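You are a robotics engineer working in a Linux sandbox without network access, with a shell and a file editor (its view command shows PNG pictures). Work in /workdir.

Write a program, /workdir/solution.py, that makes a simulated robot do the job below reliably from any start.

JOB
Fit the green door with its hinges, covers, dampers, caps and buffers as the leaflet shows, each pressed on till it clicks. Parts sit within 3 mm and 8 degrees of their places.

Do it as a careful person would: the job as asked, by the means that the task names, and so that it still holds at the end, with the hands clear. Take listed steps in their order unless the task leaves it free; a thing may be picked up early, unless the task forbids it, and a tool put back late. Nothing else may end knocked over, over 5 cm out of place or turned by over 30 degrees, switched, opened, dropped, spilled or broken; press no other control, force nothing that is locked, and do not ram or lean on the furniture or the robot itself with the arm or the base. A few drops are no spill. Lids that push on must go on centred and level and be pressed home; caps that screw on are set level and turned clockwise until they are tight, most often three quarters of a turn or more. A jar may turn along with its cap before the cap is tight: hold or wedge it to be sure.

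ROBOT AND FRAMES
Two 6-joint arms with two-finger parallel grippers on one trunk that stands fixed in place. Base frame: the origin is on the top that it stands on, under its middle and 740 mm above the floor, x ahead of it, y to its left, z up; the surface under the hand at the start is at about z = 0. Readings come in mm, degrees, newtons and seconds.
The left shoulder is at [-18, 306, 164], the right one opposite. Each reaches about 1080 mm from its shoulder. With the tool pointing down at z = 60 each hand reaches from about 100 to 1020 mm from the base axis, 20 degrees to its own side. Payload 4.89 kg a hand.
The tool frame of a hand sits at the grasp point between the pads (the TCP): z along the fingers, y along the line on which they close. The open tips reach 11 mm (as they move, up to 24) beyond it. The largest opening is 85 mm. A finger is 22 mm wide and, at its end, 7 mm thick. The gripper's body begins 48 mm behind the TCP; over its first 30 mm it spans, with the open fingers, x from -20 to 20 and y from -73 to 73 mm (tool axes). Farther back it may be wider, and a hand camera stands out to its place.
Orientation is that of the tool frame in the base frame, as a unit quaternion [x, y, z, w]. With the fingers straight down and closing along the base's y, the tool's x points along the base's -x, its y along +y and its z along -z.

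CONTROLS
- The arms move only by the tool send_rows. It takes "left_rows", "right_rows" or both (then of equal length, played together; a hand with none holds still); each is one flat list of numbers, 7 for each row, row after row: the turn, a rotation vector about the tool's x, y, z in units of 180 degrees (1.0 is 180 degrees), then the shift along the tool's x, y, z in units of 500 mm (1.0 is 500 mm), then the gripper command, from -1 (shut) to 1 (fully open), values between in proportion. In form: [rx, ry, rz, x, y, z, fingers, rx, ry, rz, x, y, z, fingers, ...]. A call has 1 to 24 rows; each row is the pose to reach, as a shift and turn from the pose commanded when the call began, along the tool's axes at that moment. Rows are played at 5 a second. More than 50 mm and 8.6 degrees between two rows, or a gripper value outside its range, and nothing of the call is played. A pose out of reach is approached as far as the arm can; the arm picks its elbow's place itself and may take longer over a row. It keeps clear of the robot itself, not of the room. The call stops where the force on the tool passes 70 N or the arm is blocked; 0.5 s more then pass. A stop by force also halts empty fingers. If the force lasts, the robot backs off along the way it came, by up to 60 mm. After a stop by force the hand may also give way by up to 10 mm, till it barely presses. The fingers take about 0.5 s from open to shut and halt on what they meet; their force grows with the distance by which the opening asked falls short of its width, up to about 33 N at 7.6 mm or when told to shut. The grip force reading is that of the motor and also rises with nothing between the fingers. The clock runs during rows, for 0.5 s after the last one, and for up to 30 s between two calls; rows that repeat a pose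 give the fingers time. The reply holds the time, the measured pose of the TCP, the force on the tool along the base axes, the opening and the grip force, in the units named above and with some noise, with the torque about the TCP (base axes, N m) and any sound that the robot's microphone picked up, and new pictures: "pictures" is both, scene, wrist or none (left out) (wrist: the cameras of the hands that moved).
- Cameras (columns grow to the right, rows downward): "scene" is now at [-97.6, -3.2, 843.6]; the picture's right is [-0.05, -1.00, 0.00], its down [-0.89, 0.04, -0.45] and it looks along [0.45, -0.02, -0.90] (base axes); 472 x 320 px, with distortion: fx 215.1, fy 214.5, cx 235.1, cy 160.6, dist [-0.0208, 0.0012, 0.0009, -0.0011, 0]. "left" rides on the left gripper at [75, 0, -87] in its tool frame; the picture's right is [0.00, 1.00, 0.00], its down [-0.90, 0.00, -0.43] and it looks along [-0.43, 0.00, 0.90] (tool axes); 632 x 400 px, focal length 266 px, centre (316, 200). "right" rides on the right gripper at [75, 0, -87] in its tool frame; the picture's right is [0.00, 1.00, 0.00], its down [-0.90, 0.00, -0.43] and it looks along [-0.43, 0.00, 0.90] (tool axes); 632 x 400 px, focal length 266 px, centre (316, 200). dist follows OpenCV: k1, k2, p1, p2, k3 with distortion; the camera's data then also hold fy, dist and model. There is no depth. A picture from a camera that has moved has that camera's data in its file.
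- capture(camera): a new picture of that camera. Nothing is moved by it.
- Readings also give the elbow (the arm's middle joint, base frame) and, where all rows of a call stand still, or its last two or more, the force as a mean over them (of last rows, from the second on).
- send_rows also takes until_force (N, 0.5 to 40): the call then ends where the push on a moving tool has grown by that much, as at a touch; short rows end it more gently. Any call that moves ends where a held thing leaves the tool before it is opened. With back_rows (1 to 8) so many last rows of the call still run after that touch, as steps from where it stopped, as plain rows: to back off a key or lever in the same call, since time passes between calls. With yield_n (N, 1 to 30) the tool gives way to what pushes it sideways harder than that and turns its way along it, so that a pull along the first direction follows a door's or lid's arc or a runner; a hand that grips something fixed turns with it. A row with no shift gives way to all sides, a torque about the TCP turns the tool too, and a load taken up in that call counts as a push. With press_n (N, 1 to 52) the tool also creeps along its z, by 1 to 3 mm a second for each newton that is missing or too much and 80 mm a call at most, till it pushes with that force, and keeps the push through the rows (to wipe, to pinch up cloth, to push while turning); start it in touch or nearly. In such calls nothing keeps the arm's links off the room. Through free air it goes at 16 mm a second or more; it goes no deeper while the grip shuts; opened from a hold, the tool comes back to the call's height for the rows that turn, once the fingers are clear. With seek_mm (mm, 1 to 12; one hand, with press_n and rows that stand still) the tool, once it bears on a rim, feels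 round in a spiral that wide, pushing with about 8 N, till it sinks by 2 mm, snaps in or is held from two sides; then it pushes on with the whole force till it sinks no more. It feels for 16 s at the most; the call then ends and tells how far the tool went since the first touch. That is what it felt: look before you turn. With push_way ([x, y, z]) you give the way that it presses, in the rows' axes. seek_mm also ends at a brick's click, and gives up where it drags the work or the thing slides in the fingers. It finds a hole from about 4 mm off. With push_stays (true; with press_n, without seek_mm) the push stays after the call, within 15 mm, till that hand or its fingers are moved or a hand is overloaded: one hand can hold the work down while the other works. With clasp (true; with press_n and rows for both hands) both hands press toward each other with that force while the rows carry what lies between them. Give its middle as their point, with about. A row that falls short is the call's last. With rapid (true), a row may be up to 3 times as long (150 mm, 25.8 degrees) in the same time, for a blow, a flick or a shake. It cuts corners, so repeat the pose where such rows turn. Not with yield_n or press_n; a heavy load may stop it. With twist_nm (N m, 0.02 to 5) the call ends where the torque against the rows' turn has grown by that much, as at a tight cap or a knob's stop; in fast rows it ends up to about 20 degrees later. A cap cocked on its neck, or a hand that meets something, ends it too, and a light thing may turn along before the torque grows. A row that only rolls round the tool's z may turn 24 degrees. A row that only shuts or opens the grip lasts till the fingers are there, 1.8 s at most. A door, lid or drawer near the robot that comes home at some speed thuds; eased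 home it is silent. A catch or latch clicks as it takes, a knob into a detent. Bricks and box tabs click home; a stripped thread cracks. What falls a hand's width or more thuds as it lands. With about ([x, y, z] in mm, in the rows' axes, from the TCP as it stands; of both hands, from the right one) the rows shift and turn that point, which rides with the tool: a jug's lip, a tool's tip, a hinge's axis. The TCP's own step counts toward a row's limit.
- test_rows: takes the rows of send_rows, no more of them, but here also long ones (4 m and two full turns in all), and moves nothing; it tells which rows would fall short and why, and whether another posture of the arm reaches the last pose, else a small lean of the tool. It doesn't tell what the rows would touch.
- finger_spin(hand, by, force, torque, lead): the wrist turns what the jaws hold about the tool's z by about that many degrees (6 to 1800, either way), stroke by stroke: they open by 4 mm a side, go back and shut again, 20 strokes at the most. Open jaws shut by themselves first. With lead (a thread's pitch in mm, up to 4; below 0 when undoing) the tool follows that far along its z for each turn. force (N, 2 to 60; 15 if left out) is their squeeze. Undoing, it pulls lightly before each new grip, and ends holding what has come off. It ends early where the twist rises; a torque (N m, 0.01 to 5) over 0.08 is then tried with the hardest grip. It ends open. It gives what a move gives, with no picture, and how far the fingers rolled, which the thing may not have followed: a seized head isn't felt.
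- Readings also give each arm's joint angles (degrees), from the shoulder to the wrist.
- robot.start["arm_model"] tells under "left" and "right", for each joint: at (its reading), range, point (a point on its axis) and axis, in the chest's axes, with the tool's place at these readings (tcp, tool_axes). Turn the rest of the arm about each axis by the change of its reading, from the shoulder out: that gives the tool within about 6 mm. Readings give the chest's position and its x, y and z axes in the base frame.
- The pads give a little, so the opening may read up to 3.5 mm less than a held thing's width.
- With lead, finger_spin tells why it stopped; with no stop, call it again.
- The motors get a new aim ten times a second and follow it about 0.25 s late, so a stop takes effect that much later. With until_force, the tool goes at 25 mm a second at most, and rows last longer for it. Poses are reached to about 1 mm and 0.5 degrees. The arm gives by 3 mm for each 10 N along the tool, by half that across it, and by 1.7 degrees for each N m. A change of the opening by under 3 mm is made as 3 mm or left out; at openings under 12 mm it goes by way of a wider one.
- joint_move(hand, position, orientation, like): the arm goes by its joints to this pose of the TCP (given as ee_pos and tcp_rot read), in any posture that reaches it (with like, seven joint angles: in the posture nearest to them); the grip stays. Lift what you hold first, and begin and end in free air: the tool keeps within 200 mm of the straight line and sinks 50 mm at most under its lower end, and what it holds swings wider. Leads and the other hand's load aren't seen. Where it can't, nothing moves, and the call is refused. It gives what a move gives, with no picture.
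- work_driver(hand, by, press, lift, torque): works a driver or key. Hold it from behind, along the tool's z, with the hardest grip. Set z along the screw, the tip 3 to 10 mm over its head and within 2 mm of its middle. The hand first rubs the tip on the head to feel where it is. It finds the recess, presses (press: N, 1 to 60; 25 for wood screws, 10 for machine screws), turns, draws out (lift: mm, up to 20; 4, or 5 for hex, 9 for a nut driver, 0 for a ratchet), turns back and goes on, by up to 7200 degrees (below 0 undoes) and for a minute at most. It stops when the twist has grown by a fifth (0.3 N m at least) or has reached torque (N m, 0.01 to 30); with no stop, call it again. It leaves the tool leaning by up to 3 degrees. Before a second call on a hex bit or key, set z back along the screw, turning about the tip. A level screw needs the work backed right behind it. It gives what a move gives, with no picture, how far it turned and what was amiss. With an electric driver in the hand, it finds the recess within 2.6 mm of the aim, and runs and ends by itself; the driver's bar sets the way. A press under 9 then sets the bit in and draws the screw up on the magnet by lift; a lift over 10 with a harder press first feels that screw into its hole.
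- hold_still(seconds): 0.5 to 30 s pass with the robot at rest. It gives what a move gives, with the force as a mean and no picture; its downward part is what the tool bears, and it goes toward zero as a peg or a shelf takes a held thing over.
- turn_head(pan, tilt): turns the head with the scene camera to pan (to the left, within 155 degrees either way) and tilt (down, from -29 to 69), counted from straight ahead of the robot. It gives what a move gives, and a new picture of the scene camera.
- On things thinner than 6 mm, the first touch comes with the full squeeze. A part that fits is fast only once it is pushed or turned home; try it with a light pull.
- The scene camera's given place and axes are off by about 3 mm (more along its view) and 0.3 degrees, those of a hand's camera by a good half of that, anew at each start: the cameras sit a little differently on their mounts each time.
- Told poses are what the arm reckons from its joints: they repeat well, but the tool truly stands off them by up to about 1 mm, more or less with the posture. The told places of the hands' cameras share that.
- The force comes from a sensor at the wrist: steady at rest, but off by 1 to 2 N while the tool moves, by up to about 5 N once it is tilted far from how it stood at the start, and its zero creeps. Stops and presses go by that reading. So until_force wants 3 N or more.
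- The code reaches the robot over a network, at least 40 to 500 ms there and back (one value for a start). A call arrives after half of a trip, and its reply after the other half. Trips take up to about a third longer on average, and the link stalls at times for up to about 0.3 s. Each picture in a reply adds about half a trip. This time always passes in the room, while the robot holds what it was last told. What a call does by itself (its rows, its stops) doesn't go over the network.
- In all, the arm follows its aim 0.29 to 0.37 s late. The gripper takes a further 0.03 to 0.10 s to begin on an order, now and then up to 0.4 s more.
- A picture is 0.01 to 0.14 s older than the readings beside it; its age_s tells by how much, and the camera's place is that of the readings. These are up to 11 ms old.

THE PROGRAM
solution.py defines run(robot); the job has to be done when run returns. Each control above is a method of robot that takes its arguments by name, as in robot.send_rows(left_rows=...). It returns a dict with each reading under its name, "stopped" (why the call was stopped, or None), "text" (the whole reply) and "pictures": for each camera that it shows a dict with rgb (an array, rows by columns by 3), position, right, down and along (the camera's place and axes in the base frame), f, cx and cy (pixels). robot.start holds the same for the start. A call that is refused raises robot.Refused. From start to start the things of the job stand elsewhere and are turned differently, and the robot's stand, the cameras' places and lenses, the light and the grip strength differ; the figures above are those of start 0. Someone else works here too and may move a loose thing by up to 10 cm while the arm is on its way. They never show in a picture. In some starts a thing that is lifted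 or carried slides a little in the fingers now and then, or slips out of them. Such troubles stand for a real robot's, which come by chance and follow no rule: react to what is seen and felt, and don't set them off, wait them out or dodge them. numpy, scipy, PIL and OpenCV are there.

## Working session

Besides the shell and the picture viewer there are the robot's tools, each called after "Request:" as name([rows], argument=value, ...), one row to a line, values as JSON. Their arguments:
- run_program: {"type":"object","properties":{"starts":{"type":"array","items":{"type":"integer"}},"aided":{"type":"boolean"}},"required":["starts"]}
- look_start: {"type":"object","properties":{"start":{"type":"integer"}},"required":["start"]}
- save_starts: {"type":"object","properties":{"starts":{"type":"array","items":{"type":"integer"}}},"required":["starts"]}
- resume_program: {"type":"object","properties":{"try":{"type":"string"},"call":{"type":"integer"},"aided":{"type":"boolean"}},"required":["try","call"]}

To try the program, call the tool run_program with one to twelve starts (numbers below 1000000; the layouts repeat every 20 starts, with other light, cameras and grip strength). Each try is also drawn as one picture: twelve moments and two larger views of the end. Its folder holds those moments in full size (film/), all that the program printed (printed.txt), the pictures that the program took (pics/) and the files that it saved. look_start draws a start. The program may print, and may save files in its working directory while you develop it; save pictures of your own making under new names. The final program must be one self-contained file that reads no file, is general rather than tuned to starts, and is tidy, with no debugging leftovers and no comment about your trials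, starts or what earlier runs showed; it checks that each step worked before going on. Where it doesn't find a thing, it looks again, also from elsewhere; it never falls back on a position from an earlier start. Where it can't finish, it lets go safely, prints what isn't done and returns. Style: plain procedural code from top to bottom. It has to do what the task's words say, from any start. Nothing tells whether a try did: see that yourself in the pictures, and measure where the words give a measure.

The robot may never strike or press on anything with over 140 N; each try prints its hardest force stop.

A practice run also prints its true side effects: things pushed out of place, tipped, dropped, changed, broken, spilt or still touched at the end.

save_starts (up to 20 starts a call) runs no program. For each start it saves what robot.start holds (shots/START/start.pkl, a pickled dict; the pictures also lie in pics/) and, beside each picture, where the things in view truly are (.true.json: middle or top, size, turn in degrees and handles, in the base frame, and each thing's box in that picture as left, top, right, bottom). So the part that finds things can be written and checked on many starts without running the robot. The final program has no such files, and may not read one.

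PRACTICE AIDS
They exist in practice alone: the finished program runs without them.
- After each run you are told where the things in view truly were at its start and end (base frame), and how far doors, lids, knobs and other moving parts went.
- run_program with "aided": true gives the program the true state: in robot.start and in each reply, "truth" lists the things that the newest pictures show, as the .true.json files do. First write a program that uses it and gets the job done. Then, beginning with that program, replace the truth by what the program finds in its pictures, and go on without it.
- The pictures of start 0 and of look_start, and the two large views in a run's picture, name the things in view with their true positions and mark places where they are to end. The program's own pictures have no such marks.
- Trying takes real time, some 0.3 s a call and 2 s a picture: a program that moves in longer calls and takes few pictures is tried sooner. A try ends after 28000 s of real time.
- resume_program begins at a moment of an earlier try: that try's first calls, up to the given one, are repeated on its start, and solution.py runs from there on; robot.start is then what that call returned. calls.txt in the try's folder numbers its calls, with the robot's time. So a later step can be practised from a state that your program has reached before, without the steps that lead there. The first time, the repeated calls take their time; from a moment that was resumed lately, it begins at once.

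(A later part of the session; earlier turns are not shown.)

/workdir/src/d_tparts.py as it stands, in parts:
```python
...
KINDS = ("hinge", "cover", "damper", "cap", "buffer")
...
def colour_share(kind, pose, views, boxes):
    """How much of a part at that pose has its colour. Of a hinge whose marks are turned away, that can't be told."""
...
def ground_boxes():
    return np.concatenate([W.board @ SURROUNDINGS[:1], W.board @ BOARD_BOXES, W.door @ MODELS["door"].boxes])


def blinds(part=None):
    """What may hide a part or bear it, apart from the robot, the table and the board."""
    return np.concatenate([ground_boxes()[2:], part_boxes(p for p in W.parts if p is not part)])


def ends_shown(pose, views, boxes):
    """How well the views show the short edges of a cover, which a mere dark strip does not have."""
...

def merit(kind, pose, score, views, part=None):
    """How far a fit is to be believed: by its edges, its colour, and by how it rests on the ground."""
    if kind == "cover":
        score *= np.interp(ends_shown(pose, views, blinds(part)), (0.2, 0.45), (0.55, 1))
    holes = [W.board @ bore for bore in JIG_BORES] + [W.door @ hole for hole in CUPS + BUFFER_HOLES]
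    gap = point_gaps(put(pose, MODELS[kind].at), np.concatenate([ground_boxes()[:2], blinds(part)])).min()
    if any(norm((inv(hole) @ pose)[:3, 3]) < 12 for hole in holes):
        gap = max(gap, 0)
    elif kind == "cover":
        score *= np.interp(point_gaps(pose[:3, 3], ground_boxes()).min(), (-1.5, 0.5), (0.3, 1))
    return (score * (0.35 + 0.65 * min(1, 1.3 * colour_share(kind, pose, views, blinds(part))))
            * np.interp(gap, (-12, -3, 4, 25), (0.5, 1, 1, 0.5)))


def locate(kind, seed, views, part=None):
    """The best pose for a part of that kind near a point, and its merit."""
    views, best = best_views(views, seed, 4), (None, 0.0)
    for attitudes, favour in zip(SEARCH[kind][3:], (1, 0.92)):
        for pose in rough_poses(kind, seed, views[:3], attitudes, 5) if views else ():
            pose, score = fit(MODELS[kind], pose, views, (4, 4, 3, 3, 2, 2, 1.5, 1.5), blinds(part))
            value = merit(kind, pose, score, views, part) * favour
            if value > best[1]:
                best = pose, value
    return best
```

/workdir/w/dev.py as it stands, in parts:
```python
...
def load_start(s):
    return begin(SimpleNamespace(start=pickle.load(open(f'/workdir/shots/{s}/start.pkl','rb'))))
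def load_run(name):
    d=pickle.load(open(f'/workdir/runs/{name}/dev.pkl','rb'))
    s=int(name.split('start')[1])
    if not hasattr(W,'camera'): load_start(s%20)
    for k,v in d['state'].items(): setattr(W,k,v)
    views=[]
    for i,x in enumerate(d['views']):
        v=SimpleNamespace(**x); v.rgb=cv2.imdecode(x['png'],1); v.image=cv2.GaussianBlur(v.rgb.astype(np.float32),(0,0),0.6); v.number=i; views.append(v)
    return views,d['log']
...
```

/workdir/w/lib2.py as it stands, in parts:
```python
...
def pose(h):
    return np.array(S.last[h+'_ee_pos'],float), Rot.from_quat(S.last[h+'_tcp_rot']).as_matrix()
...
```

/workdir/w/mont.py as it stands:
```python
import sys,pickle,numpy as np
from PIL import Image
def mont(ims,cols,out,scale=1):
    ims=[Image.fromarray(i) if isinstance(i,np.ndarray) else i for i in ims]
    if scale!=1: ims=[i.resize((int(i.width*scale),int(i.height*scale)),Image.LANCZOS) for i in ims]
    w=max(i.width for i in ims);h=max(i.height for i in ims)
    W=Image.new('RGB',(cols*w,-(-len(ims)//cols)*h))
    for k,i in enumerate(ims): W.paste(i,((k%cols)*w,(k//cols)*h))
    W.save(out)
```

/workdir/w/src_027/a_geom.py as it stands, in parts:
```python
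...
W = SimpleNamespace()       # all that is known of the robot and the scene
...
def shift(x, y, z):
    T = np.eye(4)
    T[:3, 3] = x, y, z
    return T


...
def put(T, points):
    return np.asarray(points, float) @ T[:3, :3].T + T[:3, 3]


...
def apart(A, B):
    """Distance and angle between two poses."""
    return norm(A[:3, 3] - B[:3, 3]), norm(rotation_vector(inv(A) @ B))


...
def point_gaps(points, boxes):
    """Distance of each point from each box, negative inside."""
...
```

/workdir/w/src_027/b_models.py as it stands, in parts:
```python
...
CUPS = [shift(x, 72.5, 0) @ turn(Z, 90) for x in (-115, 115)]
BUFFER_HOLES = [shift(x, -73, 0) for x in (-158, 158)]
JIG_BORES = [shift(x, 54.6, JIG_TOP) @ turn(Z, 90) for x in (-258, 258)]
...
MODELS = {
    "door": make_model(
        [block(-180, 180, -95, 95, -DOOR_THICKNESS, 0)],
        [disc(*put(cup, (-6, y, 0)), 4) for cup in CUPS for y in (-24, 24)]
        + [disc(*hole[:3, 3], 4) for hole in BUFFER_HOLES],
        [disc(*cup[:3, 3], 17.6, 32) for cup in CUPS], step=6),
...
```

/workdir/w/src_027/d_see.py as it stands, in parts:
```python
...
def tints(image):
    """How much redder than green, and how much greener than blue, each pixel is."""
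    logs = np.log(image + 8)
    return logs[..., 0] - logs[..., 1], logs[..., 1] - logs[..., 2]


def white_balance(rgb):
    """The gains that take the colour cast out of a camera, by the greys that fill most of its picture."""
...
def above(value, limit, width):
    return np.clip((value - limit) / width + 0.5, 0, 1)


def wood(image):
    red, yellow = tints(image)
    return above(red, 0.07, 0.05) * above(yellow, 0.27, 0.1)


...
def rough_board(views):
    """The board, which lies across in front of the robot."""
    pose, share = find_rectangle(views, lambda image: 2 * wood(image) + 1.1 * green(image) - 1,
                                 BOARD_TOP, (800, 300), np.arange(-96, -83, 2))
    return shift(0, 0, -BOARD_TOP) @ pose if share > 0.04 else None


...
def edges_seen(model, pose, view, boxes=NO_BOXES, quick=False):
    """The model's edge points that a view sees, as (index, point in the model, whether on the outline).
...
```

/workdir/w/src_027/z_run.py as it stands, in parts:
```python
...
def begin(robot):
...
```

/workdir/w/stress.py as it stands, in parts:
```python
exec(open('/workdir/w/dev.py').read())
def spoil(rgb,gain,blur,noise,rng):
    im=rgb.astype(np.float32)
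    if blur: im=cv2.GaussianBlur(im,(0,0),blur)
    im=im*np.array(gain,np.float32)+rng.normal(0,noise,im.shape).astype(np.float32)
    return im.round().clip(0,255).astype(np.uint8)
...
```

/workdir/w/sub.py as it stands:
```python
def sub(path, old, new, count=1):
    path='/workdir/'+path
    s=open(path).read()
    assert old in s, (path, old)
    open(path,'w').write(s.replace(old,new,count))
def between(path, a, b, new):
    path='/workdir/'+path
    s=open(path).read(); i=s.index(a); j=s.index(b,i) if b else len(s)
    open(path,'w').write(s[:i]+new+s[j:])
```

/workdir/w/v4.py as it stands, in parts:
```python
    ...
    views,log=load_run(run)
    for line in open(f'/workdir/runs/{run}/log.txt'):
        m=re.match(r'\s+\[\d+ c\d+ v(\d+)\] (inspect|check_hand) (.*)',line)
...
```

View /tmp/o.png

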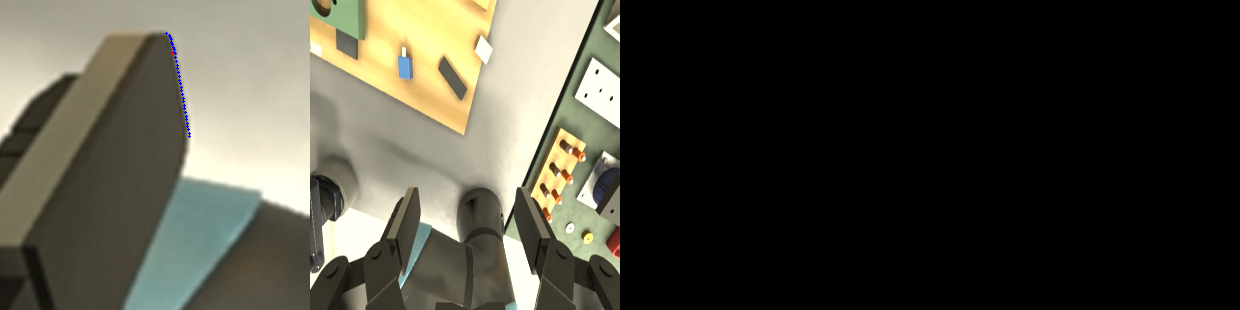

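```bash
cd /workdir; cat > /tmp/t3.py <<'E'
exec(open('/workdir/w/dev.py').read())
import re
res={k:[] for k in KINDS}
for r in sorted(glob.glob('/workdir/runs/02[567]_start*')):
    name=os.path.basename(r)
    if not os.path.exists(r+'/dev.pkl'): continue
    d=pickle.load(open(r+'/dev.pkl','rb'))
    if not hasattr(W,'camera'): load_start(0)
    for line in open(r+'/log.txt'):
        m=re.search(r'v(\d+)\] identify (\w+) \w \[([^\]]*)\]\[([^\]]*)\]',line)
        if m:
            n=int(m[1]); pose=shift(*map(float,m[3].split())); pose[:3,:3]=Rotation.from_euler('ZYX',list(map(float,m[4].split())),degrees=True).as_matrix()
            vs=[SimpleNamespace(**x,rgb=np.zeros((400,632,3),np.uint8)) for x in d['views'][n-1:n+1]]
            vars(W).update(pickle.loads(vs[1].state))
            p=min((p for p in W.parts if p.kind==m[2] and p.pose is not None),key=lambda p:norm(p.pose[:3,3]-pose[:3,3]))
            mo=MODELS[m[2]]
            res[m[2]].append(sum(len(edges_seen(mo,pose,v,blinds(p))[0]) for v in vs)/len(mo.at))
for k,v in res.items(): print(k,len(MODELS[k].at),len(v),np.sort(v)[:8],np.median(v))
E
python3 /tmp/t3.py
```

```text
hinge 832 103 [0.56 0.75 0.77 0.78 0.8  0.8  0.81 0.81] 0.8966346153846154
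cover 298 113 [0.99 0.99 1.   1.01 1.02 1.02 1.02 1.02] 1.2751677852348993
damper 382 80 [0.76 0.76 0.76 0.77 0.78 0.78 0.8  0.81] 0.8429319371727748
cap 236 99 [0.66 0.69 0.83 0.83 0.93 0.93 0.93 0.93] 1.0847457627118644
buffer 648 123 [0.19 0.19 0.21 0.22 0.22 0.25 0.27 0.27] 0.3117283950617284
```

```bash
cd /workdir; cat > /tmp/p1.py <<'E'
exec(open('/workdir/w/sub.py').read())
between('src/d_tparts.py','def merit(','def locate(','''def amount_shown(kind, pose, views, boxes):
    """How much of a part the views show, counted in whole pictures of it."""
    return sum(len(edges_seen(MODELS[kind], pose, view, boxes)[0])
               / (3 * len(edges_seen(MODELS[kind], pose, view, quick=True)[0]) + 1) for view in views)


def merit(kind, pose, score, views, part=None):
    """How far a fit is to be believed: by its edges, its colour, and by how it rests on the ground."""
    boxes = blinds(part)
    score *= np.interp(amount_shown(kind, pose, views, boxes), (0.2, 0.8), (0.4, 1))
    if kind == "cover":
        score *= np.interp(ends_shown(pose, views, boxes), (0.2, 0.45), (0.55, 1))
    holes = [W.board @ bore for bore in JIG_BORES] + [W.door @ hole for hole in CUPS + BUFFER_HOLES]
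    gap = point_gaps(put(pose, MODELS[kind].at), np.concatenate([ground_boxes()[:2], boxes])).min()
    if any(norm((inv(hole) @ pose)[:3, 3]) < 12 for hole in holes):
        gap = max(gap, 0)
    elif kind == "cover":
        score *= np.interp(point_gaps(pose[:3, 3], ground_boxes()).min(), (-1.5, 0.5), (0.3, 1))
    return (score * (0.35 + 0.65 * min(1, 1.3 * colour_share(kind, pose, views, boxes)))
            * np.interp(gap, (-12, -3, 4, 25), (0.5, 1, 1, 0.5)))


''')
E
python3 /tmp/p1.py
sed -i 's/res\[m\[2\]\].append(.*/res[m[2]].append(amount_shown(m[2],pose,vs,blinds(p)))/' /tmp/t3.py; (python3 /tmp/t3.py > /tmp/s2.txt 2>&1 &
timeout 560 python3 w/stress.py "stock('027_start154')" "stock('025_start116')" > /tmp/s1.txt 2>&1; wait); cat /tmp/s1.txt /tmp/s2.txt; grep take_stock runs/025_start116/log.txt
```

```text
027_start154 (1, 1, 1) 0 0 door 2 board 1 miss [] extra [('hinge', array([ 530., -254.,   18.]))]
025_start116 (1, 1, 1) 0 0 door 2 board 2 miss ['damper'] extra [('damper', array([223., 333.,  20.]))]
hinge 832 103 [1.23 1.7  1.75 1.75 1.76 1.78 1.78 1.78] 1.9780444532058548
cover 298 113 [1.77 1.8  1.83 1.83 1.85 1.87 1.87 1.87] 1.9785541882641553
damper 382 80 [1.83 1.83 1.89 1.95 1.95 1.95 1.95 1.96] 1.9810371517027865
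cap 236 99 [1.08 1.14 1.61 1.61 1.63 1.63 1.63 1.63] 1.9724770642201834
buffer 648 123 [1.45 1.54 1.65 1.7  1.76 1.79 1.87 1.89] 1.9724770642201834
  [68 c42 v19] take_stock hin[ 254. -253.   21.] hin[530. 478.  16.] cov[239. 454.  12.] cov[ 294. -158.   13.] dam[223. 333.  20.] dam[ 493. -199.   19.] cap[365. 500.  10.] cap[212. -98.  12.] buf[298. 374.  16.] buf[504.   2.  16.] gains [0.98 1.   1.02] [1.02 1.   1.  ]
```

```bash
cd /workdir; cat > /tmp/p1.py <<'E'
exec(open('/workdir/w/sub.py').read())
sub('src/d_see.py','''    return above(red, 0.07, 0.05) * above(yellow, 0.27, 0.1)''','''    return np.maximum(above(red, 0.07, 0.05), above(image[..., 0], 235, 10)) * above(yellow, 0.27, 0.1)''')
E
python3 /tmp/p1.py
cat > /tmp/t4.py <<'E'
__name__='x'
exec(open('/workdir/w/stress.py').read())
import copy
rng=np.random.default_rng(0)
for s in eval(sys.argv[1]):
    start=pickle.load(open(f'/workdir/shots/{s}/start.pkl','rb'))
    vs=begin(SimpleNamespace(start=start)); b0=rough_board(vs)
    out=[]
    for cams,g in ((('scene',),2.2),(('left',),2.2),(('scene','left','right'),2.0),(('scene','left','right'),0.4),(('scene',),(1.3,1,.75)),(('scene',),(.75,1,1.3))):
        st=copy.deepcopy(start)
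        for c in cams: st['pictures'][c]['rgb']=spoil(st['pictures'][c]['rgb'],g,0,3,rng)
        vs=begin(SimpleNamespace(start=st)); b=rough_board(vs)
        out.append(None if b is None else (round(norm((b-b0)[:2,3])),round(apart(b,b0)[1])))
    print(s,out,flush=True)
E
(python3 /tmp/t4.py "range(0,10)" > /tmp/s1.txt 2>&1 & python3 /tmp/t4.py "range(10,20)" > /tmp/s2.txt 2>&1; wait); cat /tmp/s1.txt /tmp/s2.txt
```

```text
0 [(6, 0), (0, 0), (2, 0), (0, 0), (6, 0), None]
1 [(0, 0), (2, 0), (6, 0), (0, 0), (0, 0), None]
2 [(2, 0), (0, 0), (2, 0), (0, 0), (7, 0), (0, 0)]
3 [(0, 0), (0, 0), (0, 0), (0, 0), (2, 0), None]
4 [(0, 0), (2, 0), (2, 0), (4, 0), (2, 0), None]
5 [(4, 0), (0, 0), (2, 0), (3, 0), (6, 0), (2, 0)]
6 [(2, 0), (2, 0), (2, 0), (0, 0), (5, 0), None]
7 [(2, 0), (1, 0), (2, 0), (2, 0), (4, 0), None]
8 [(2, 0), (0, 0), (2, 0), (0, 0), (2, 0), (2, 0)]
9 [(0, 0), (0, 0), (2, 0), (2, 0), (0, 0), None]
10 [(2, 0), (0, 0), (2, 0), (2, 0), (4, 0), None]
11 [(0, 0), (0, 0), (0, 0), (0, 0), (0, 0), (213, 6)]
12 [(4, 0), (0, 0), (4, 0), (0, 0), (11, 0), (9, 2)]
13 [(0, 0), (2, 0), (0, 0), (0, 0), (0, 0), None]
14 [(3, 0), (2, 0), (1, 0), (2, 0), (5, 0), None]
15 [(0, 0), (0, 0), (0, 0), (2, 0), (2, 0), (2, 0)]
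16 [(0, 0), (0, 0), (0, 0), (0, 0), (2, 0), None]
17 [(2, 0), (0, 0), (2, 0), (0, 0), (6, 0), (0, 0)]
18 [(2, 0), (0, 0), (0, 0), (2, 0), (4, 0), None]
19 [(7, 0), (0, 0), (4, 0), (0, 0), (9, 0), None]
```

```bash
cd /workdir; cat src/g_act.py; sed -n 160,344p src/c_arm.py
```

```text
# ---------------------------------------------------------------- handling

def go(hand, pose, width=None):
    q = solve_arm(hand, pose)
    if q is None:
        raise Setback(f"the {hand} arm can't reach {np.round(pose[:3, 3])}")
    travel(hand, q, width)


def back_off(hand, way, far):
    """Draw back from something that the hand may be pressing on."""
    goal = shift(*way * far) @ tool_pose(hand)
    slide(hand, goal, 8)
    if apart(tool_pose(hand), goal)[0] > 3:
        slide(hand, goal, 8)


def ease(hand, zero):
    """Give way till the hand bears on nothing, without letting go."""
    for _ in range(3):
        extra = force(hand) - zero
        if norm(extra) < 3:
            return
        T = tool_pose(hand)
        slide(hand, shift(*0.15 * (extra + T[:3, Z] * (T[:3, Z] @ extra))) @ T, 2, rest=1)


def come_down(hand, goal, way, slow, limit):
    """Go to a pose along a way, over the last stretch by feel; tells how far short of it the hand has stopped."""
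    above_it = shift(*-way * slow) @ goal
    if slide(hand, above_it, 5, rest=1, until_force=8):
        return (goal[:3, 3] - tool_pose(hand)[:3, 3]) @ way
    settle(hand, above_it)
    slide(hand, goal, 1.5, until_force=limit)
    return (goal[:3, 3] - tool_pose(hand)[:3, 3]) @ way


def close_on(part, pose, stop):
    """From the stand-off, bring the open fingers round a part and shut them."""
    hand, goal = stop.hand, pose @ stop.grasp
    short = come_down(hand, goal, goal[:3, Z], 8, 5)
    if short > 2:
        part.bumps += 1
        back_off(hand, -goal[:3, Z], BACK_OFF - short)
        raise Setback(f"the fingers were stopped on the way to the {part.kind}")
    if bore_round(pose) is not None:
        slide(hand, shift(0, 0, -5) @ goal, 0.8, until_force=4)
    off = (inv(tool_pose(hand)) @ goal)[:3, 3]
    set_fingers(hand, 0, 3)
    if abs(opening(hand) - stop.width + 1) > 3:
        set_fingers(hand, stop.gape)
        back_off(hand, -goal[:3, Z], BACK_OFF)
        raise Setback(f"the fingers did not shut rightly on the {part.kind}")
    W.width[hand] = stop.width
    return shift(off[X], 0, off[Z]) @ inv(stop.grasp)


def pick_up(part, stop, views):
    hand, model = stop.hand, MODELS[part.kind]
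    go(hand, part.pose @ stop.grasp @ shift(0, 0, -BACK_OFF), stop.gape)
    view = take_view(hand)
    pose, score = fit(model, part.pose, [view], COARSE[2:], blinds(part), (part.pose, 2))
    hidden = len(edges_seen(model, part.pose, view, blinds(part))[0]) < 25
    if not hidden and (score < 0.25 or differs(part.kind, pose, part.pose) > 4):
        raise Setback(f"the {part.kind} is no longer as it was seen")
    part.pose, _ = refine(part, part.pose, views + [view], FINE)
    part.in_hand = close_on(part, part.pose, stop)
    part.lying, part.pose, part.clicked_at, W.load[hand] = part.pose, None, None, part
    start = tool_pose(hand)
    if slide(hand, shift(*stop.way * 0.3) @ start, 4, until_force=20) or slide(hand, shift(*stop.way) @ start, 12):
        let_go(hand, stop.gape)
        raise Setback(f"the {part.kind} did not come up freely")


def let_go(hand, gape):
    """Open the fingers and draw back; the part is taken to stay where it is."""
    part, W.load[hand] = W.load[hand], None
    part.pose, part.in_hand = tool_pose(hand) @ part.in_hand, None
    set_fingers(hand, gape)
    back_off(hand, -tool_pose(hand)[:3, Z], BACK_OFF)


def hand_over(part, giver, taker, meeting):
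    """Pass the part to the other hand in the air."""
    go(giver.hand, meeting @ inv(part.in_hand))
    pose = tool_pose(giver.hand) @ part.in_hand
    W.holder = giver.hand
    try:
        go(taker.hand, pose @ taker.grasp @ shift(0, 0, -BACK_OFF), min(taker.width + 14, FULL_OPEN))
    finally:
        W.holder = None
    view = take_view(taker.hand)
    check_hand(giver.hand, take_view(giver.hand), view)
    pose, view.boxes = tool_pose(giver.hand) @ part.in_hand, view.bare
    pose, _ = fit(MODELS[part.kind], pose, [view], FINE, hold=(pose, (15, 15, 15, 1e4, 1e4, 1e4)))
    part.in_hand = close_on(part, pose, SimpleNamespace(**{**vars(taker), "gape": W.grip[taker.hand]}))
    W.load[giver.hand], W.load[taker.hand] = None, part
    set_fingers(giver.hand, giver.width + 10)
    back_off(giver.hand, -tool_pose(giver.hand)[:3, Z], BACK_OFF)


def lay_down(part, stop):
    hand, way = stop.hand, -unit(stop.way)
    go(hand, shift(*stop.way) @ stop.pose @ inv(part.in_hand))
    check_hand(hand, take_view(hand))
    short = come_down(hand, shift(*way * 3) @ stop.pose @ inv(part.in_hand), way, 12, 4)
    if short > 12:
        back_off(hand, -way, BACK_OFF - short)
        raise Setback(f"something is in the way where the {part.kind} was to be laid")
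    let_go(hand, stop.gape)


def shove(plan):
    """Push a thing along the ground with the fingertips; tells by how much the hand has moved."""
    hand = plan.hand
    go(hand, shift(0, 0, BACK_OFF) @ plan.start, plan.width)
    make_way(OTHER[hand], arm_balls(hand, solve_arm(hand, plan.end), hand_balls(plan.width)), 65)
    if come_down(hand, plan.start, -UP, 15, 5) < 3:
        slide(hand, plan.end, 5, until_force=15)
    moved = (tool_pose(hand) - plan.start)[:3, 3] * (1, 1, 0)
    back_off(hand, unit((plan.start - plan.end)[:3, 3]), 5)
    back_off(hand, UP, BACK_OFF)
    return moved


def roll_buffer(part, goal):
    """Roll a buffer that lies on its side toward a point, under the shut fingertips."""
    top, across = put(part.pose, (-6.85, 0, 4)), part.pose[:3, Y]
    way = (goal - top) * (1, 1, 0)
    yaw = math.degrees(math.atan2(across[Y], across[X]))
    poses = {(hand, a): fingertip_pose(top - way / 2, yaw + a) for hand in HANDS for a in (0, 180)}
    hand, a = min(poses, key=lambda key: reach_cost(key[0], [poses[key]], scene_boxes(part)))
    go(hand, shift(0, 0, 25) @ poses[hand, a], 0)
    come_down(hand, shift(0, 0, -3) @ poses[hand, a], -UP, 8, 3)
    slide(hand, shift(*way + across * (way @ across)) @ tool_pose(hand), 1.5, rest=2, press_n=5)
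    slide(hand, shift(0, 0, 5) @ tool_pose(hand), 1)
    back_off(hand, UP, BACK_OFF)


def hold_door(worker, work_poses, kind, seat):
    """Have the other hand hold the door down, if the press would tip it."""
    if any(solve_arm(worker, pose) is None for pose in work_poses):
        raise Setback(f"the {worker} arm can't reach the seat")
    cost, pose, push = plan_hold(worker, work_poses, kind, seat)
    if cost == np.inf:
        raise Setback("the door can't be held down for that")
    if pose is None:
        return
    hand, normal = OTHER[worker], W.door[:3, Z]
    go(hand, shift(*normal * 20) @ pose, 0)
    W.holder = hand
    if not 1 < come_down(hand, shift(*-normal * 12) @ pose, -normal, 17, 4) < 18:
        W.door_known = False
        raise Setback("the hand did not meet the door where it was")
    way = [float(v) for v in -normal @ pose[:3, :3]]
    play(hand, [tool_pose(hand)] * 6, press_n=push, push_way=way, push_stays=True)


def leave_door():
    if W.holder is not None:
        hand, W.holder = W.holder, None
        back_off(hand, UP, 45)


def feel_in(hand, way):
    """Feel round on a rim, with a light push, for where the part goes in."""
    pose = tool_pose(hand)
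    play(hand, [pose] * 3, press_n=9, seek_mm=3, push_way=[float(v) for v in way @ pose[:3, :3]])


def press(hand, part, zero, height):
    """Press toward the door in small steps till the part clicks, the force is ample or the door gives way.

    After a setback the door is allowed to rock. Tells whether the force was ample.
    """
    way, clicks, needed, slack = -W.door[:3, Z], W.clicks, CLICK_FORCE[part.kind], 7 * (part.setbacks > 0)
    for _ in range(20):
        pushing = (zero - force(hand)) @ way
        if W.clicks > clicks or pushing > (needed + 14 if height() < 5 + slack else 12) or height() < -4.5 - slack:
            break
        slide(hand, shift(*way * np.clip(0.25 * (needed - pushing), 1, 3)) @ tool_pose(hand), 1, rest=1)
    return (zero - force(hand)) @ way > needed + 8


def lies_on(kind, pose, seat):
    """Whether a part lies near enough to its seat to be pressed home."""
    far = 3.5 if kind in ("hinge", "buffer") else 2.3
    return any(differs(kind, pose, W.door @ seat @ shift(0, 0, up)) < far for up in range(-1, 7))


def put_on(part, stop):
    """Set the part on its seat and, where the grip allows it, press it home. Tells whether it has clicked."""
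    hand, seat, clicks = stop.hand, stop.seat, W.clicks

    def tool(up, along=0.0):
        return W.door @ seat @ shift(along, 0, up) @ inv(part.in_hand)

    def height():
        return (inv(W.door @ seat) @ tool_pose(hand) @ part.in_hand)[Z, 3]

    def look_again(views):
        check_hand(hand, views[-1])
        track_door(views, seat if len(views) > 1 else None)
        moved = differs(part.kind, W.door @ seat @ shift(0, 0, stop.lift), stop.pose)
        if differs(part.kind, part.in_hand, inv(stop.grasp)) < 1.5 and moved < 6:
            return stop
        anew = plan_leave(hand, [goal for goal in seat_goals(part) if np.allclose(goal[1], seat)])
        if anew is None:
            raise Setback(f"the {part.kind} or the door has shifted")
        return anew

    go(hand, tool(stop.lift + BACK_OFF))
    stop = look_again([take_view(hand)])
    hold_door(hand, [tool(stop.lift), tool(stop.lift + BACK_OFF)], part.kind, seat)
    aside = glance(hand, tool(HOVER))
    go(hand, tool(HOVER))
    stop = look_again([aside, take_view(hand)])
    zero, down = force(hand), -W.door[:3, Z]
    come_down(hand, tool(stop.lift if stop.lift > 1 else -2), down, 14 - stop.lift, 4)
    if max(stop.lift + 2, 2.5 if part.kind == "cover" else 5) < height() < 14:
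        feel_in(hand, down)
    if height() > (10 if part.kind == "hinge" else 7):
        back_off(hand, -down, BACK_OFF - height())
        raise Setback(f"the {part.kind} did not go into its seat")
    for along in PRESS_SHIFTS[part.kind] if stop.lift < 1 else ():
        if along and W.clicks == clicks:
            slide(hand, tool(3, along / 3), 2)
            come_down(hand, tool(-2, along), down, 5, 4)
        if W.clicks == clicks:
            press(hand, part, zero, height)
    ease(hand, zero)
    let_go(hand, stop.gape)
    if W.clicks == clicks:
        pose, score = fit(MODELS[part.kind], part.pose, [take_view(hand)], COARSE, blinds(part), (part.pose, 3))
        if score < 0.3 or not lies_on(part.kind, pose, seat):
            raise Setback(f"the {part.kind} is not seen to lie on its seat")
    return W.clicks > clicks


def press_home(part, seat):
    """Press a part that lies on its seat with the shut fingertips. Tells whether it has clicked."""
    plan, clicks = plan_press(part, seat), W.clicks
    if plan is None:
        raise Setback(f"no finger can get at the {part.kind}")
    (hand, pose), up = plan, W.door[:3, Z]

    def height():
        return put(inv(W.door @ seat) @ tool_pose(hand), (0, 0, tip_reach(0)))[Z] - PRESS_SPOTS[part.kind][Z]

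    go(hand, shift(*up * 22) @ pose, 0)
    if W.holder is None:
        hold_door(hand, [pose, shift(*up * 22) @ pose], part.kind, seat)
    zero, lift = force(hand), max(0, (inv(W.door @ seat) @ part.pose)[Z, 3])
    come_down(hand, shift(*-up * (lift + 2)) @ pose, -up, lift + 7, 4)
    if height() < 12:
        part.presses += press(hand, part, zero, height)
    back_off(hand, up, BACK_OFF)
    return W.clicks > clicks


# ---------------------------------------------------------------- moving

def note(reading):
    W.reading = {**W.reading, "heard": None, **reading}
    W.clicks += str(reading.get("heard")).count("snap") + str(reading.get("heard")).count("click")
    return W.reading


def check_grip(hand):
    """Notice when a part is no longer between the fingers."""
    part = W.load[hand]
    if part is not None and opening(hand) < min(W.width[hand] - 4, 5):
        part.near, part.in_hand, W.load[hand] = tool_pose(hand)[:3, 3], None, None
        raise Setback(f"the {part.kind} has slipped from the fingers")


def play(hand, poses, **options):
    """Send the poses as rows. Tells why the hand was stopped, if it was."""
    poses = list(poses)
    while poses:
        back, rows, last, give = inv(tool_pose(hand)), [], None, 0.4 * norm(force(hand))
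        while poses and len(rows) < 24 * 7:
            step = back @ poses[0]
            vector = rotation_vector(step)
            if rows and norm(vector) > 150:
                break
            rows += [*vector / 180, *step[:3, 3] / 500, W.grip[hand] / FULL_OPEN * 2 - 1]
            last = poses.pop(0)
        stopped = note(W.robot.send_rows(**{hand + "_rows": [float(v) for v in rows]}, **options))["stopped"]
        check_grip(hand)
        if not stopped and "press_n" not in options and apart(tool_pose(hand), last)[0] > 10 + give:
            W.balked[hand] += [q for q in [solve_arm(hand, (poses or [last])[-1])] if q is not None]
            stopped = "it fell short"
        if stopped:
            return stopped
    return None


def line(start, goal, step=30.0):
    distance, degrees = apart(start, goal)
    count = max(1, math.ceil(distance / step), math.ceil(degrees / 7))
    vector, way = rotation_vector(inv(start) @ goal), goal[:3, 3] - start[:3, 3]
    return [shift(*way * k / count) @ start @ spin(vector * k / count) for k in range(1, count + 1)]


def slide(hand, goal, step=30.0, rest=0, **options):
    """Move the tool in a straight line."""
    return play(hand, line(tool_pose(hand), goal, step) + [goal] * rest, **options)


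def settle(hand, goal, tolerance=0.3):
    """Take out what is left of the error at a pose."""
    for _ in range(3):
        distance, degrees = apart(tool_pose(hand), goal)
        if distance < tolerance and degrees < 0.4:
            return
        slide(hand, goal, rest=1)


def set_fingers(hand, width, rows=2):
    W.grip[hand] = min(max(width, 0.0), FULL_OPEN)
    play(hand, [tool_pose(hand)] * rows)


def between(a, b, step=3.0):
    count = max(1, math.ceil(np.abs((b - a) * (1.5, 1.5, 1.3, 1, 1, 0.5)).max() / step))
    return a + np.outer(np.arange(1, count + 1) / count, b - a)


def find_path(hand, start, goal, extra, boxes, other):
    """Postures with free straight ways between them: direct, over the top, or by two random trees."""
    ends = arm_gap(hand, np.array([start, goal]), extra, boxes, other)
    end_tips = link_frames(hand, np.array([start, goal]))[-1][:, :3, 3]

    def free(a, b):
        q = between(a, b)
        from_ends = norm(link_frames(hand, q)[-1][:, None, :3, 3] - end_tips, axis=2)
        wanted = np.minimum(14, (ends - 2 + 0.12 * from_ends).min(1))
        return (arm_gap(hand, q, extra, boxes, other) > wanted).all()

    def shortened(path):
        short = [path[0]]
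        while len(path) > 1:
            k = next((k for k in range(len(path) - 1, 1, -1) if free(path[0], path[k])), 1)
            short.append(path[k])
            path = path[k:]
        return short

    for rise in (0, 30, 70, 130, 200):
        high = [solve_arm(hand, shift(0, 0, rise) @ link_frames(hand, q)[-1]) for q in (start, goal)]
        path = [start, *(q for q in high if rise and q is not None), goal]
        if all(free(a, b) for a, b in zip(path, path[1:])):
            return shortened(path)
    low = np.maximum(np.minimum(start, goal) - (50, 45, 45, 60, 45, 40), JOINT_LOW)
    high = np.minimum(np.maximum(start, goal) + (50, 20, 40, 60, 45, 40), JOINT_HIGH)
    trees = [[[start]], [[goal]]]
    for k in range(1500):
        aim = W.random.uniform(low, high)
        for tree in trees[k % 2], trees[1 - k % 2]:
            branch = min(tree, key=lambda b: norm(b[-1] - aim))
            if tree is trees[k % 2]:
                aim = branch[-1] + (aim - branch[-1]) * min(1, W.random.uniform(8, 45) / norm(aim - branch[-1]))
            if not free(branch[-1], aim):
                break
            tree.append(branch + [aim])
        else:
            return shortened(trees[0][-1] + trees[1][-1][-2::-1])
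    return None


def travel(hand, goal, width=None):
    """Bring an arm to a posture through free air; the other arm makes way unless it holds the door."""
    width = W.grip[hand] if width is None else width
    extra = hand_balls(opening(hand), W.load[hand])
    if W.load[hand] is None:
        extra = np.concatenate([extra, hand_balls(width)[4:]])
    boxes = scene_boxes()
    if arm_gap(hand, goal, extra[:1], boxes, hand_too=False) < 0:
        raise Setback(f"there is no room for the {hand} arm")
    make_way(OTHER[hand], arm_balls(hand, goal, extra), 65)
    if ball_gap(*arm_balls(hand, goal, extra), *standing_balls(OTHER[hand])) < -W.daring and W.holder is None:
        W.balked[hand].append(goal)
        raise Setback(f"the {OTHER[hand]} arm can't get out of the way")
    path = find_path(hand, posture(hand), goal, extra, boxes, standing_balls(OTHER[hand]))
    if path is None and W.holder is None:
        alone = find_path(hand, posture(hand), goal, extra, boxes, base_balls(OTHER[hand]))
        if alone is not None:
            way = np.concatenate([between(a, b, 12) for a, b in zip(alone, alone[1:])])
            middles, radii = arm_balls(hand, way, extra)
            make_way(OTHER[hand], (middles.reshape(-1, 3), np.tile(radii, len(way))))
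            path = find_path(hand, posture(hand), goal, extra, boxes, standing_balls(OTHER[hand]))
    if path is None:
        raise Setback(f"the {hand} arm finds no free way")
    W.grip[hand] = width
    follow(hand, path)


def follow(hand, path):
    poses = []
    for a, b in zip(path, path[1:]):
        for step in (8, 6, 4.5, 3.5, 2.5, 1.5, 0.8):
            piece = link_frames(hand, np.vstack([a, between(a, b, step)]))[-1]
            moves = inv(piece[:-1]) @ piece[1:]
            if norm(moves[:, :3, 3], axis=1).max() < 45 and norm(rotation_vector(moves), axis=1).max() < 8:
                break
        poses += list(piece[1:])
    start, stopped = tool_pose(hand), play(hand, poses)
    if stopped:
        reached = np.argmin([sum(apart(pose, tool_pose(hand))) for pose in poses])
        way_back = [start, *poses[:reached]][:-6:-1]
        play(hand, line(tool_pose(hand), way_back[0]) + way_back[1:])
        raise Setback(f"the {hand} arm did not get where it was sent: {stopped}")


RESTS = np.array([(swing, lift, elbow, lift + elbow, 90, 0.0) for swing in (-25, -10, 10, 35, 50, 60, 75, 100, 135)
                  for lift, elbow in ((-5, 110), (-25, 120), (-40, 135), (-15, 60), (0, 85), (0, 50))])


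def resting_balls(hand):
    """The balls round an arm in each of those resting postures that the room allows."""
    extra = hand_balls(FULL_OPEN)
    return arm_balls(hand, RESTS[arm_gap(hand, RESTS, extra, scene_boxes()) > 14], extra)


def make_way(hand, balls, room=30):
    """Put an idle arm to rest where it is clear of these balls."""
    start, extra = posture(hand), hand_balls(opening(hand), W.load[hand])

    def clearance(q):
        middles, radii = arm_balls(hand, q, extra)
        return ball_gap(middles[..., FIXED_BALLS:, :], radii[FIXED_BALLS:], *balls)

    if hand == W.holder or clearance(start) > room - 8:
        return
    boxes, other = scene_boxes(), standing_balls(OTHER[hand])
    rests = np.array([np.r_[rest[:5], start[5]] for rest in RESTS]).clip(JOINT_LOW, JOINT_HIGH)
    gaps = clearance(rests)
    costs = np.abs(rests - start).max(1) + 20 * np.maximum(room - gaps, 0) + 0.4 * np.maximum(150 - gaps, 0)
    usable = (arm_gap(hand, rests, extra, boxes, other) > 14) & (gaps > clearance(start) + 3)
    for rest in rests[usable][np.argsort(costs[usable])][:5]:
        path = find_path(hand, start, rest, extra, boxes, other)
        if path is not None:
            return follow(hand, path)
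```

```bash
cd /workdir; cat > /tmp/t5.py <<'E'
__name__='x'
exec(open('/workdir/w/stress.py').read())
rng=np.random.default_rng(0)
def wb2(rgb):
    found = np.reshape(tints(cv2.GaussianBlur(rgb.astype(np.float32), (0, 0), 1.5)), (2, -1)).T
    usual = np.array([0.03, 0.115])
    order=found.sum(1)
    grey=np.median(found[order<=np.percentile(order,50)],0)
    for radius in 0.18, 0.12, 0.1:
        grey = np.median(found[norm(found - grey, axis=1) < radius], 0)
    return np.exp([usual[0] - grey[0], 0, grey[1] - usual[1]])
for cam in ('scene','left','right'):
  for f in (white_balance,wb2):
    out=[]
    for k in (0,-0.15,-0.22,-0.3,0.15,0.3):
        errs=[]
        for s in range(20):
            start=pickle.load(open(f'/workdir/shots/{s}/start.pkl','rb'))
            rgb=start['pictures'][cam]['rgb']; g0=np.log(white_balance(rgb))
            cast=np.array([k,0,-k])
            with np.errstate(all='ignore'):
                g=np.log(f(spoil(rgb,np.exp(cast),0,2,rng)))
            errs.append(np.abs(g+cast-g0).max())
        out.append((k,round(float(np.median(errs)),2),int(sum(not e<0.1 for e in errs))))
    print(cam,f.__name__,out,flush=True)
E
python3 /tmp/t5.py 2>&1 | grep -v Warn
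```

```text
scene white_balance [(0, 0.0, 0), (-0.15, 0.01, 0), (-0.22, 0.32, 11), (-0.3, 0.34, 20), (0.15, 0.01, 0), (0.3, 0.32, 20)]
scene wb2 [(0, 0.0, 0), (-0.15, 0.01, 0), (-0.22, 0.01, 0), (-0.3, 0.02, 0), (0.15, 0.01, 0), (0.3, 0.02, 0)]
left white_balance [(0, 0.0, 0), (-0.15, 0.02, 0), (-0.22, 0.33, 15), (-0.3, 0.34, 20), (0.15, 0.02, 0), (0.3, 0.06, 0)]
left wb2 [(0, 0.0, 0), (-0.15, 0.02, 0), (-0.22, 0.02, 0), (-0.3, 0.03, 0), (0.15, 0.02, 0), (0.3, 0.06, 0)]
right white_balance [(0, 0.0, 0), (-0.15, 0.02, 0), (-0.22, 0.03, 8), (-0.3, 0.35, 19), (0.15, 0.02, 0), (0.3, 0.06, 5)]
right wb2 [(0, 0.0, 0), (-0.15, 0.02, 0), (-0.22, 0.02, 0), (-0.3, 0.03, 0), (0.15, 0.02, 0), (0.3, 0.05, 0)]
```

```bash
cd /workdir; cat > /tmp/p1.py <<'E'
exec(open('/workdir/w/sub.py').read())
between('src/d_see.py','def white_balance','def above','''def white_balance(rgb):
    """The gains that take the colour cast out of a camera, by the greys that fill the cooler half of its picture."""
    found = np.reshape(tints(cv2.GaussianBlur(rgb.astype(np.float32), (0, 0), 1.5)), (2, -1)).T
    grey = np.median(found[found.sum(1) <= np.median(found.sum(1))], 0)
    for radius in 0.18, 0.12, 0.1:
        grey = np.median(found[norm(found - grey, axis=1) < radius], 0)
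    return np.exp([0.03 - grey[0], 0, grey[1] - 0.115])


''')
E
python3 /tmp/p1.py; cp -r src w/src_028; ./build.sh dev; awk 'length>120' src/*.py | head; python3 -c "import ast;ast.parse(open('solution.py').read())"; timeout 300 python3 w/stress.py "stock('026_start137',(1.3,1.6,1.9))"
```

```text
2667 solution.py
026_start137 (1.3, 1.6, 1.9) 0 0 door 2 board 2 miss [] extra []
```

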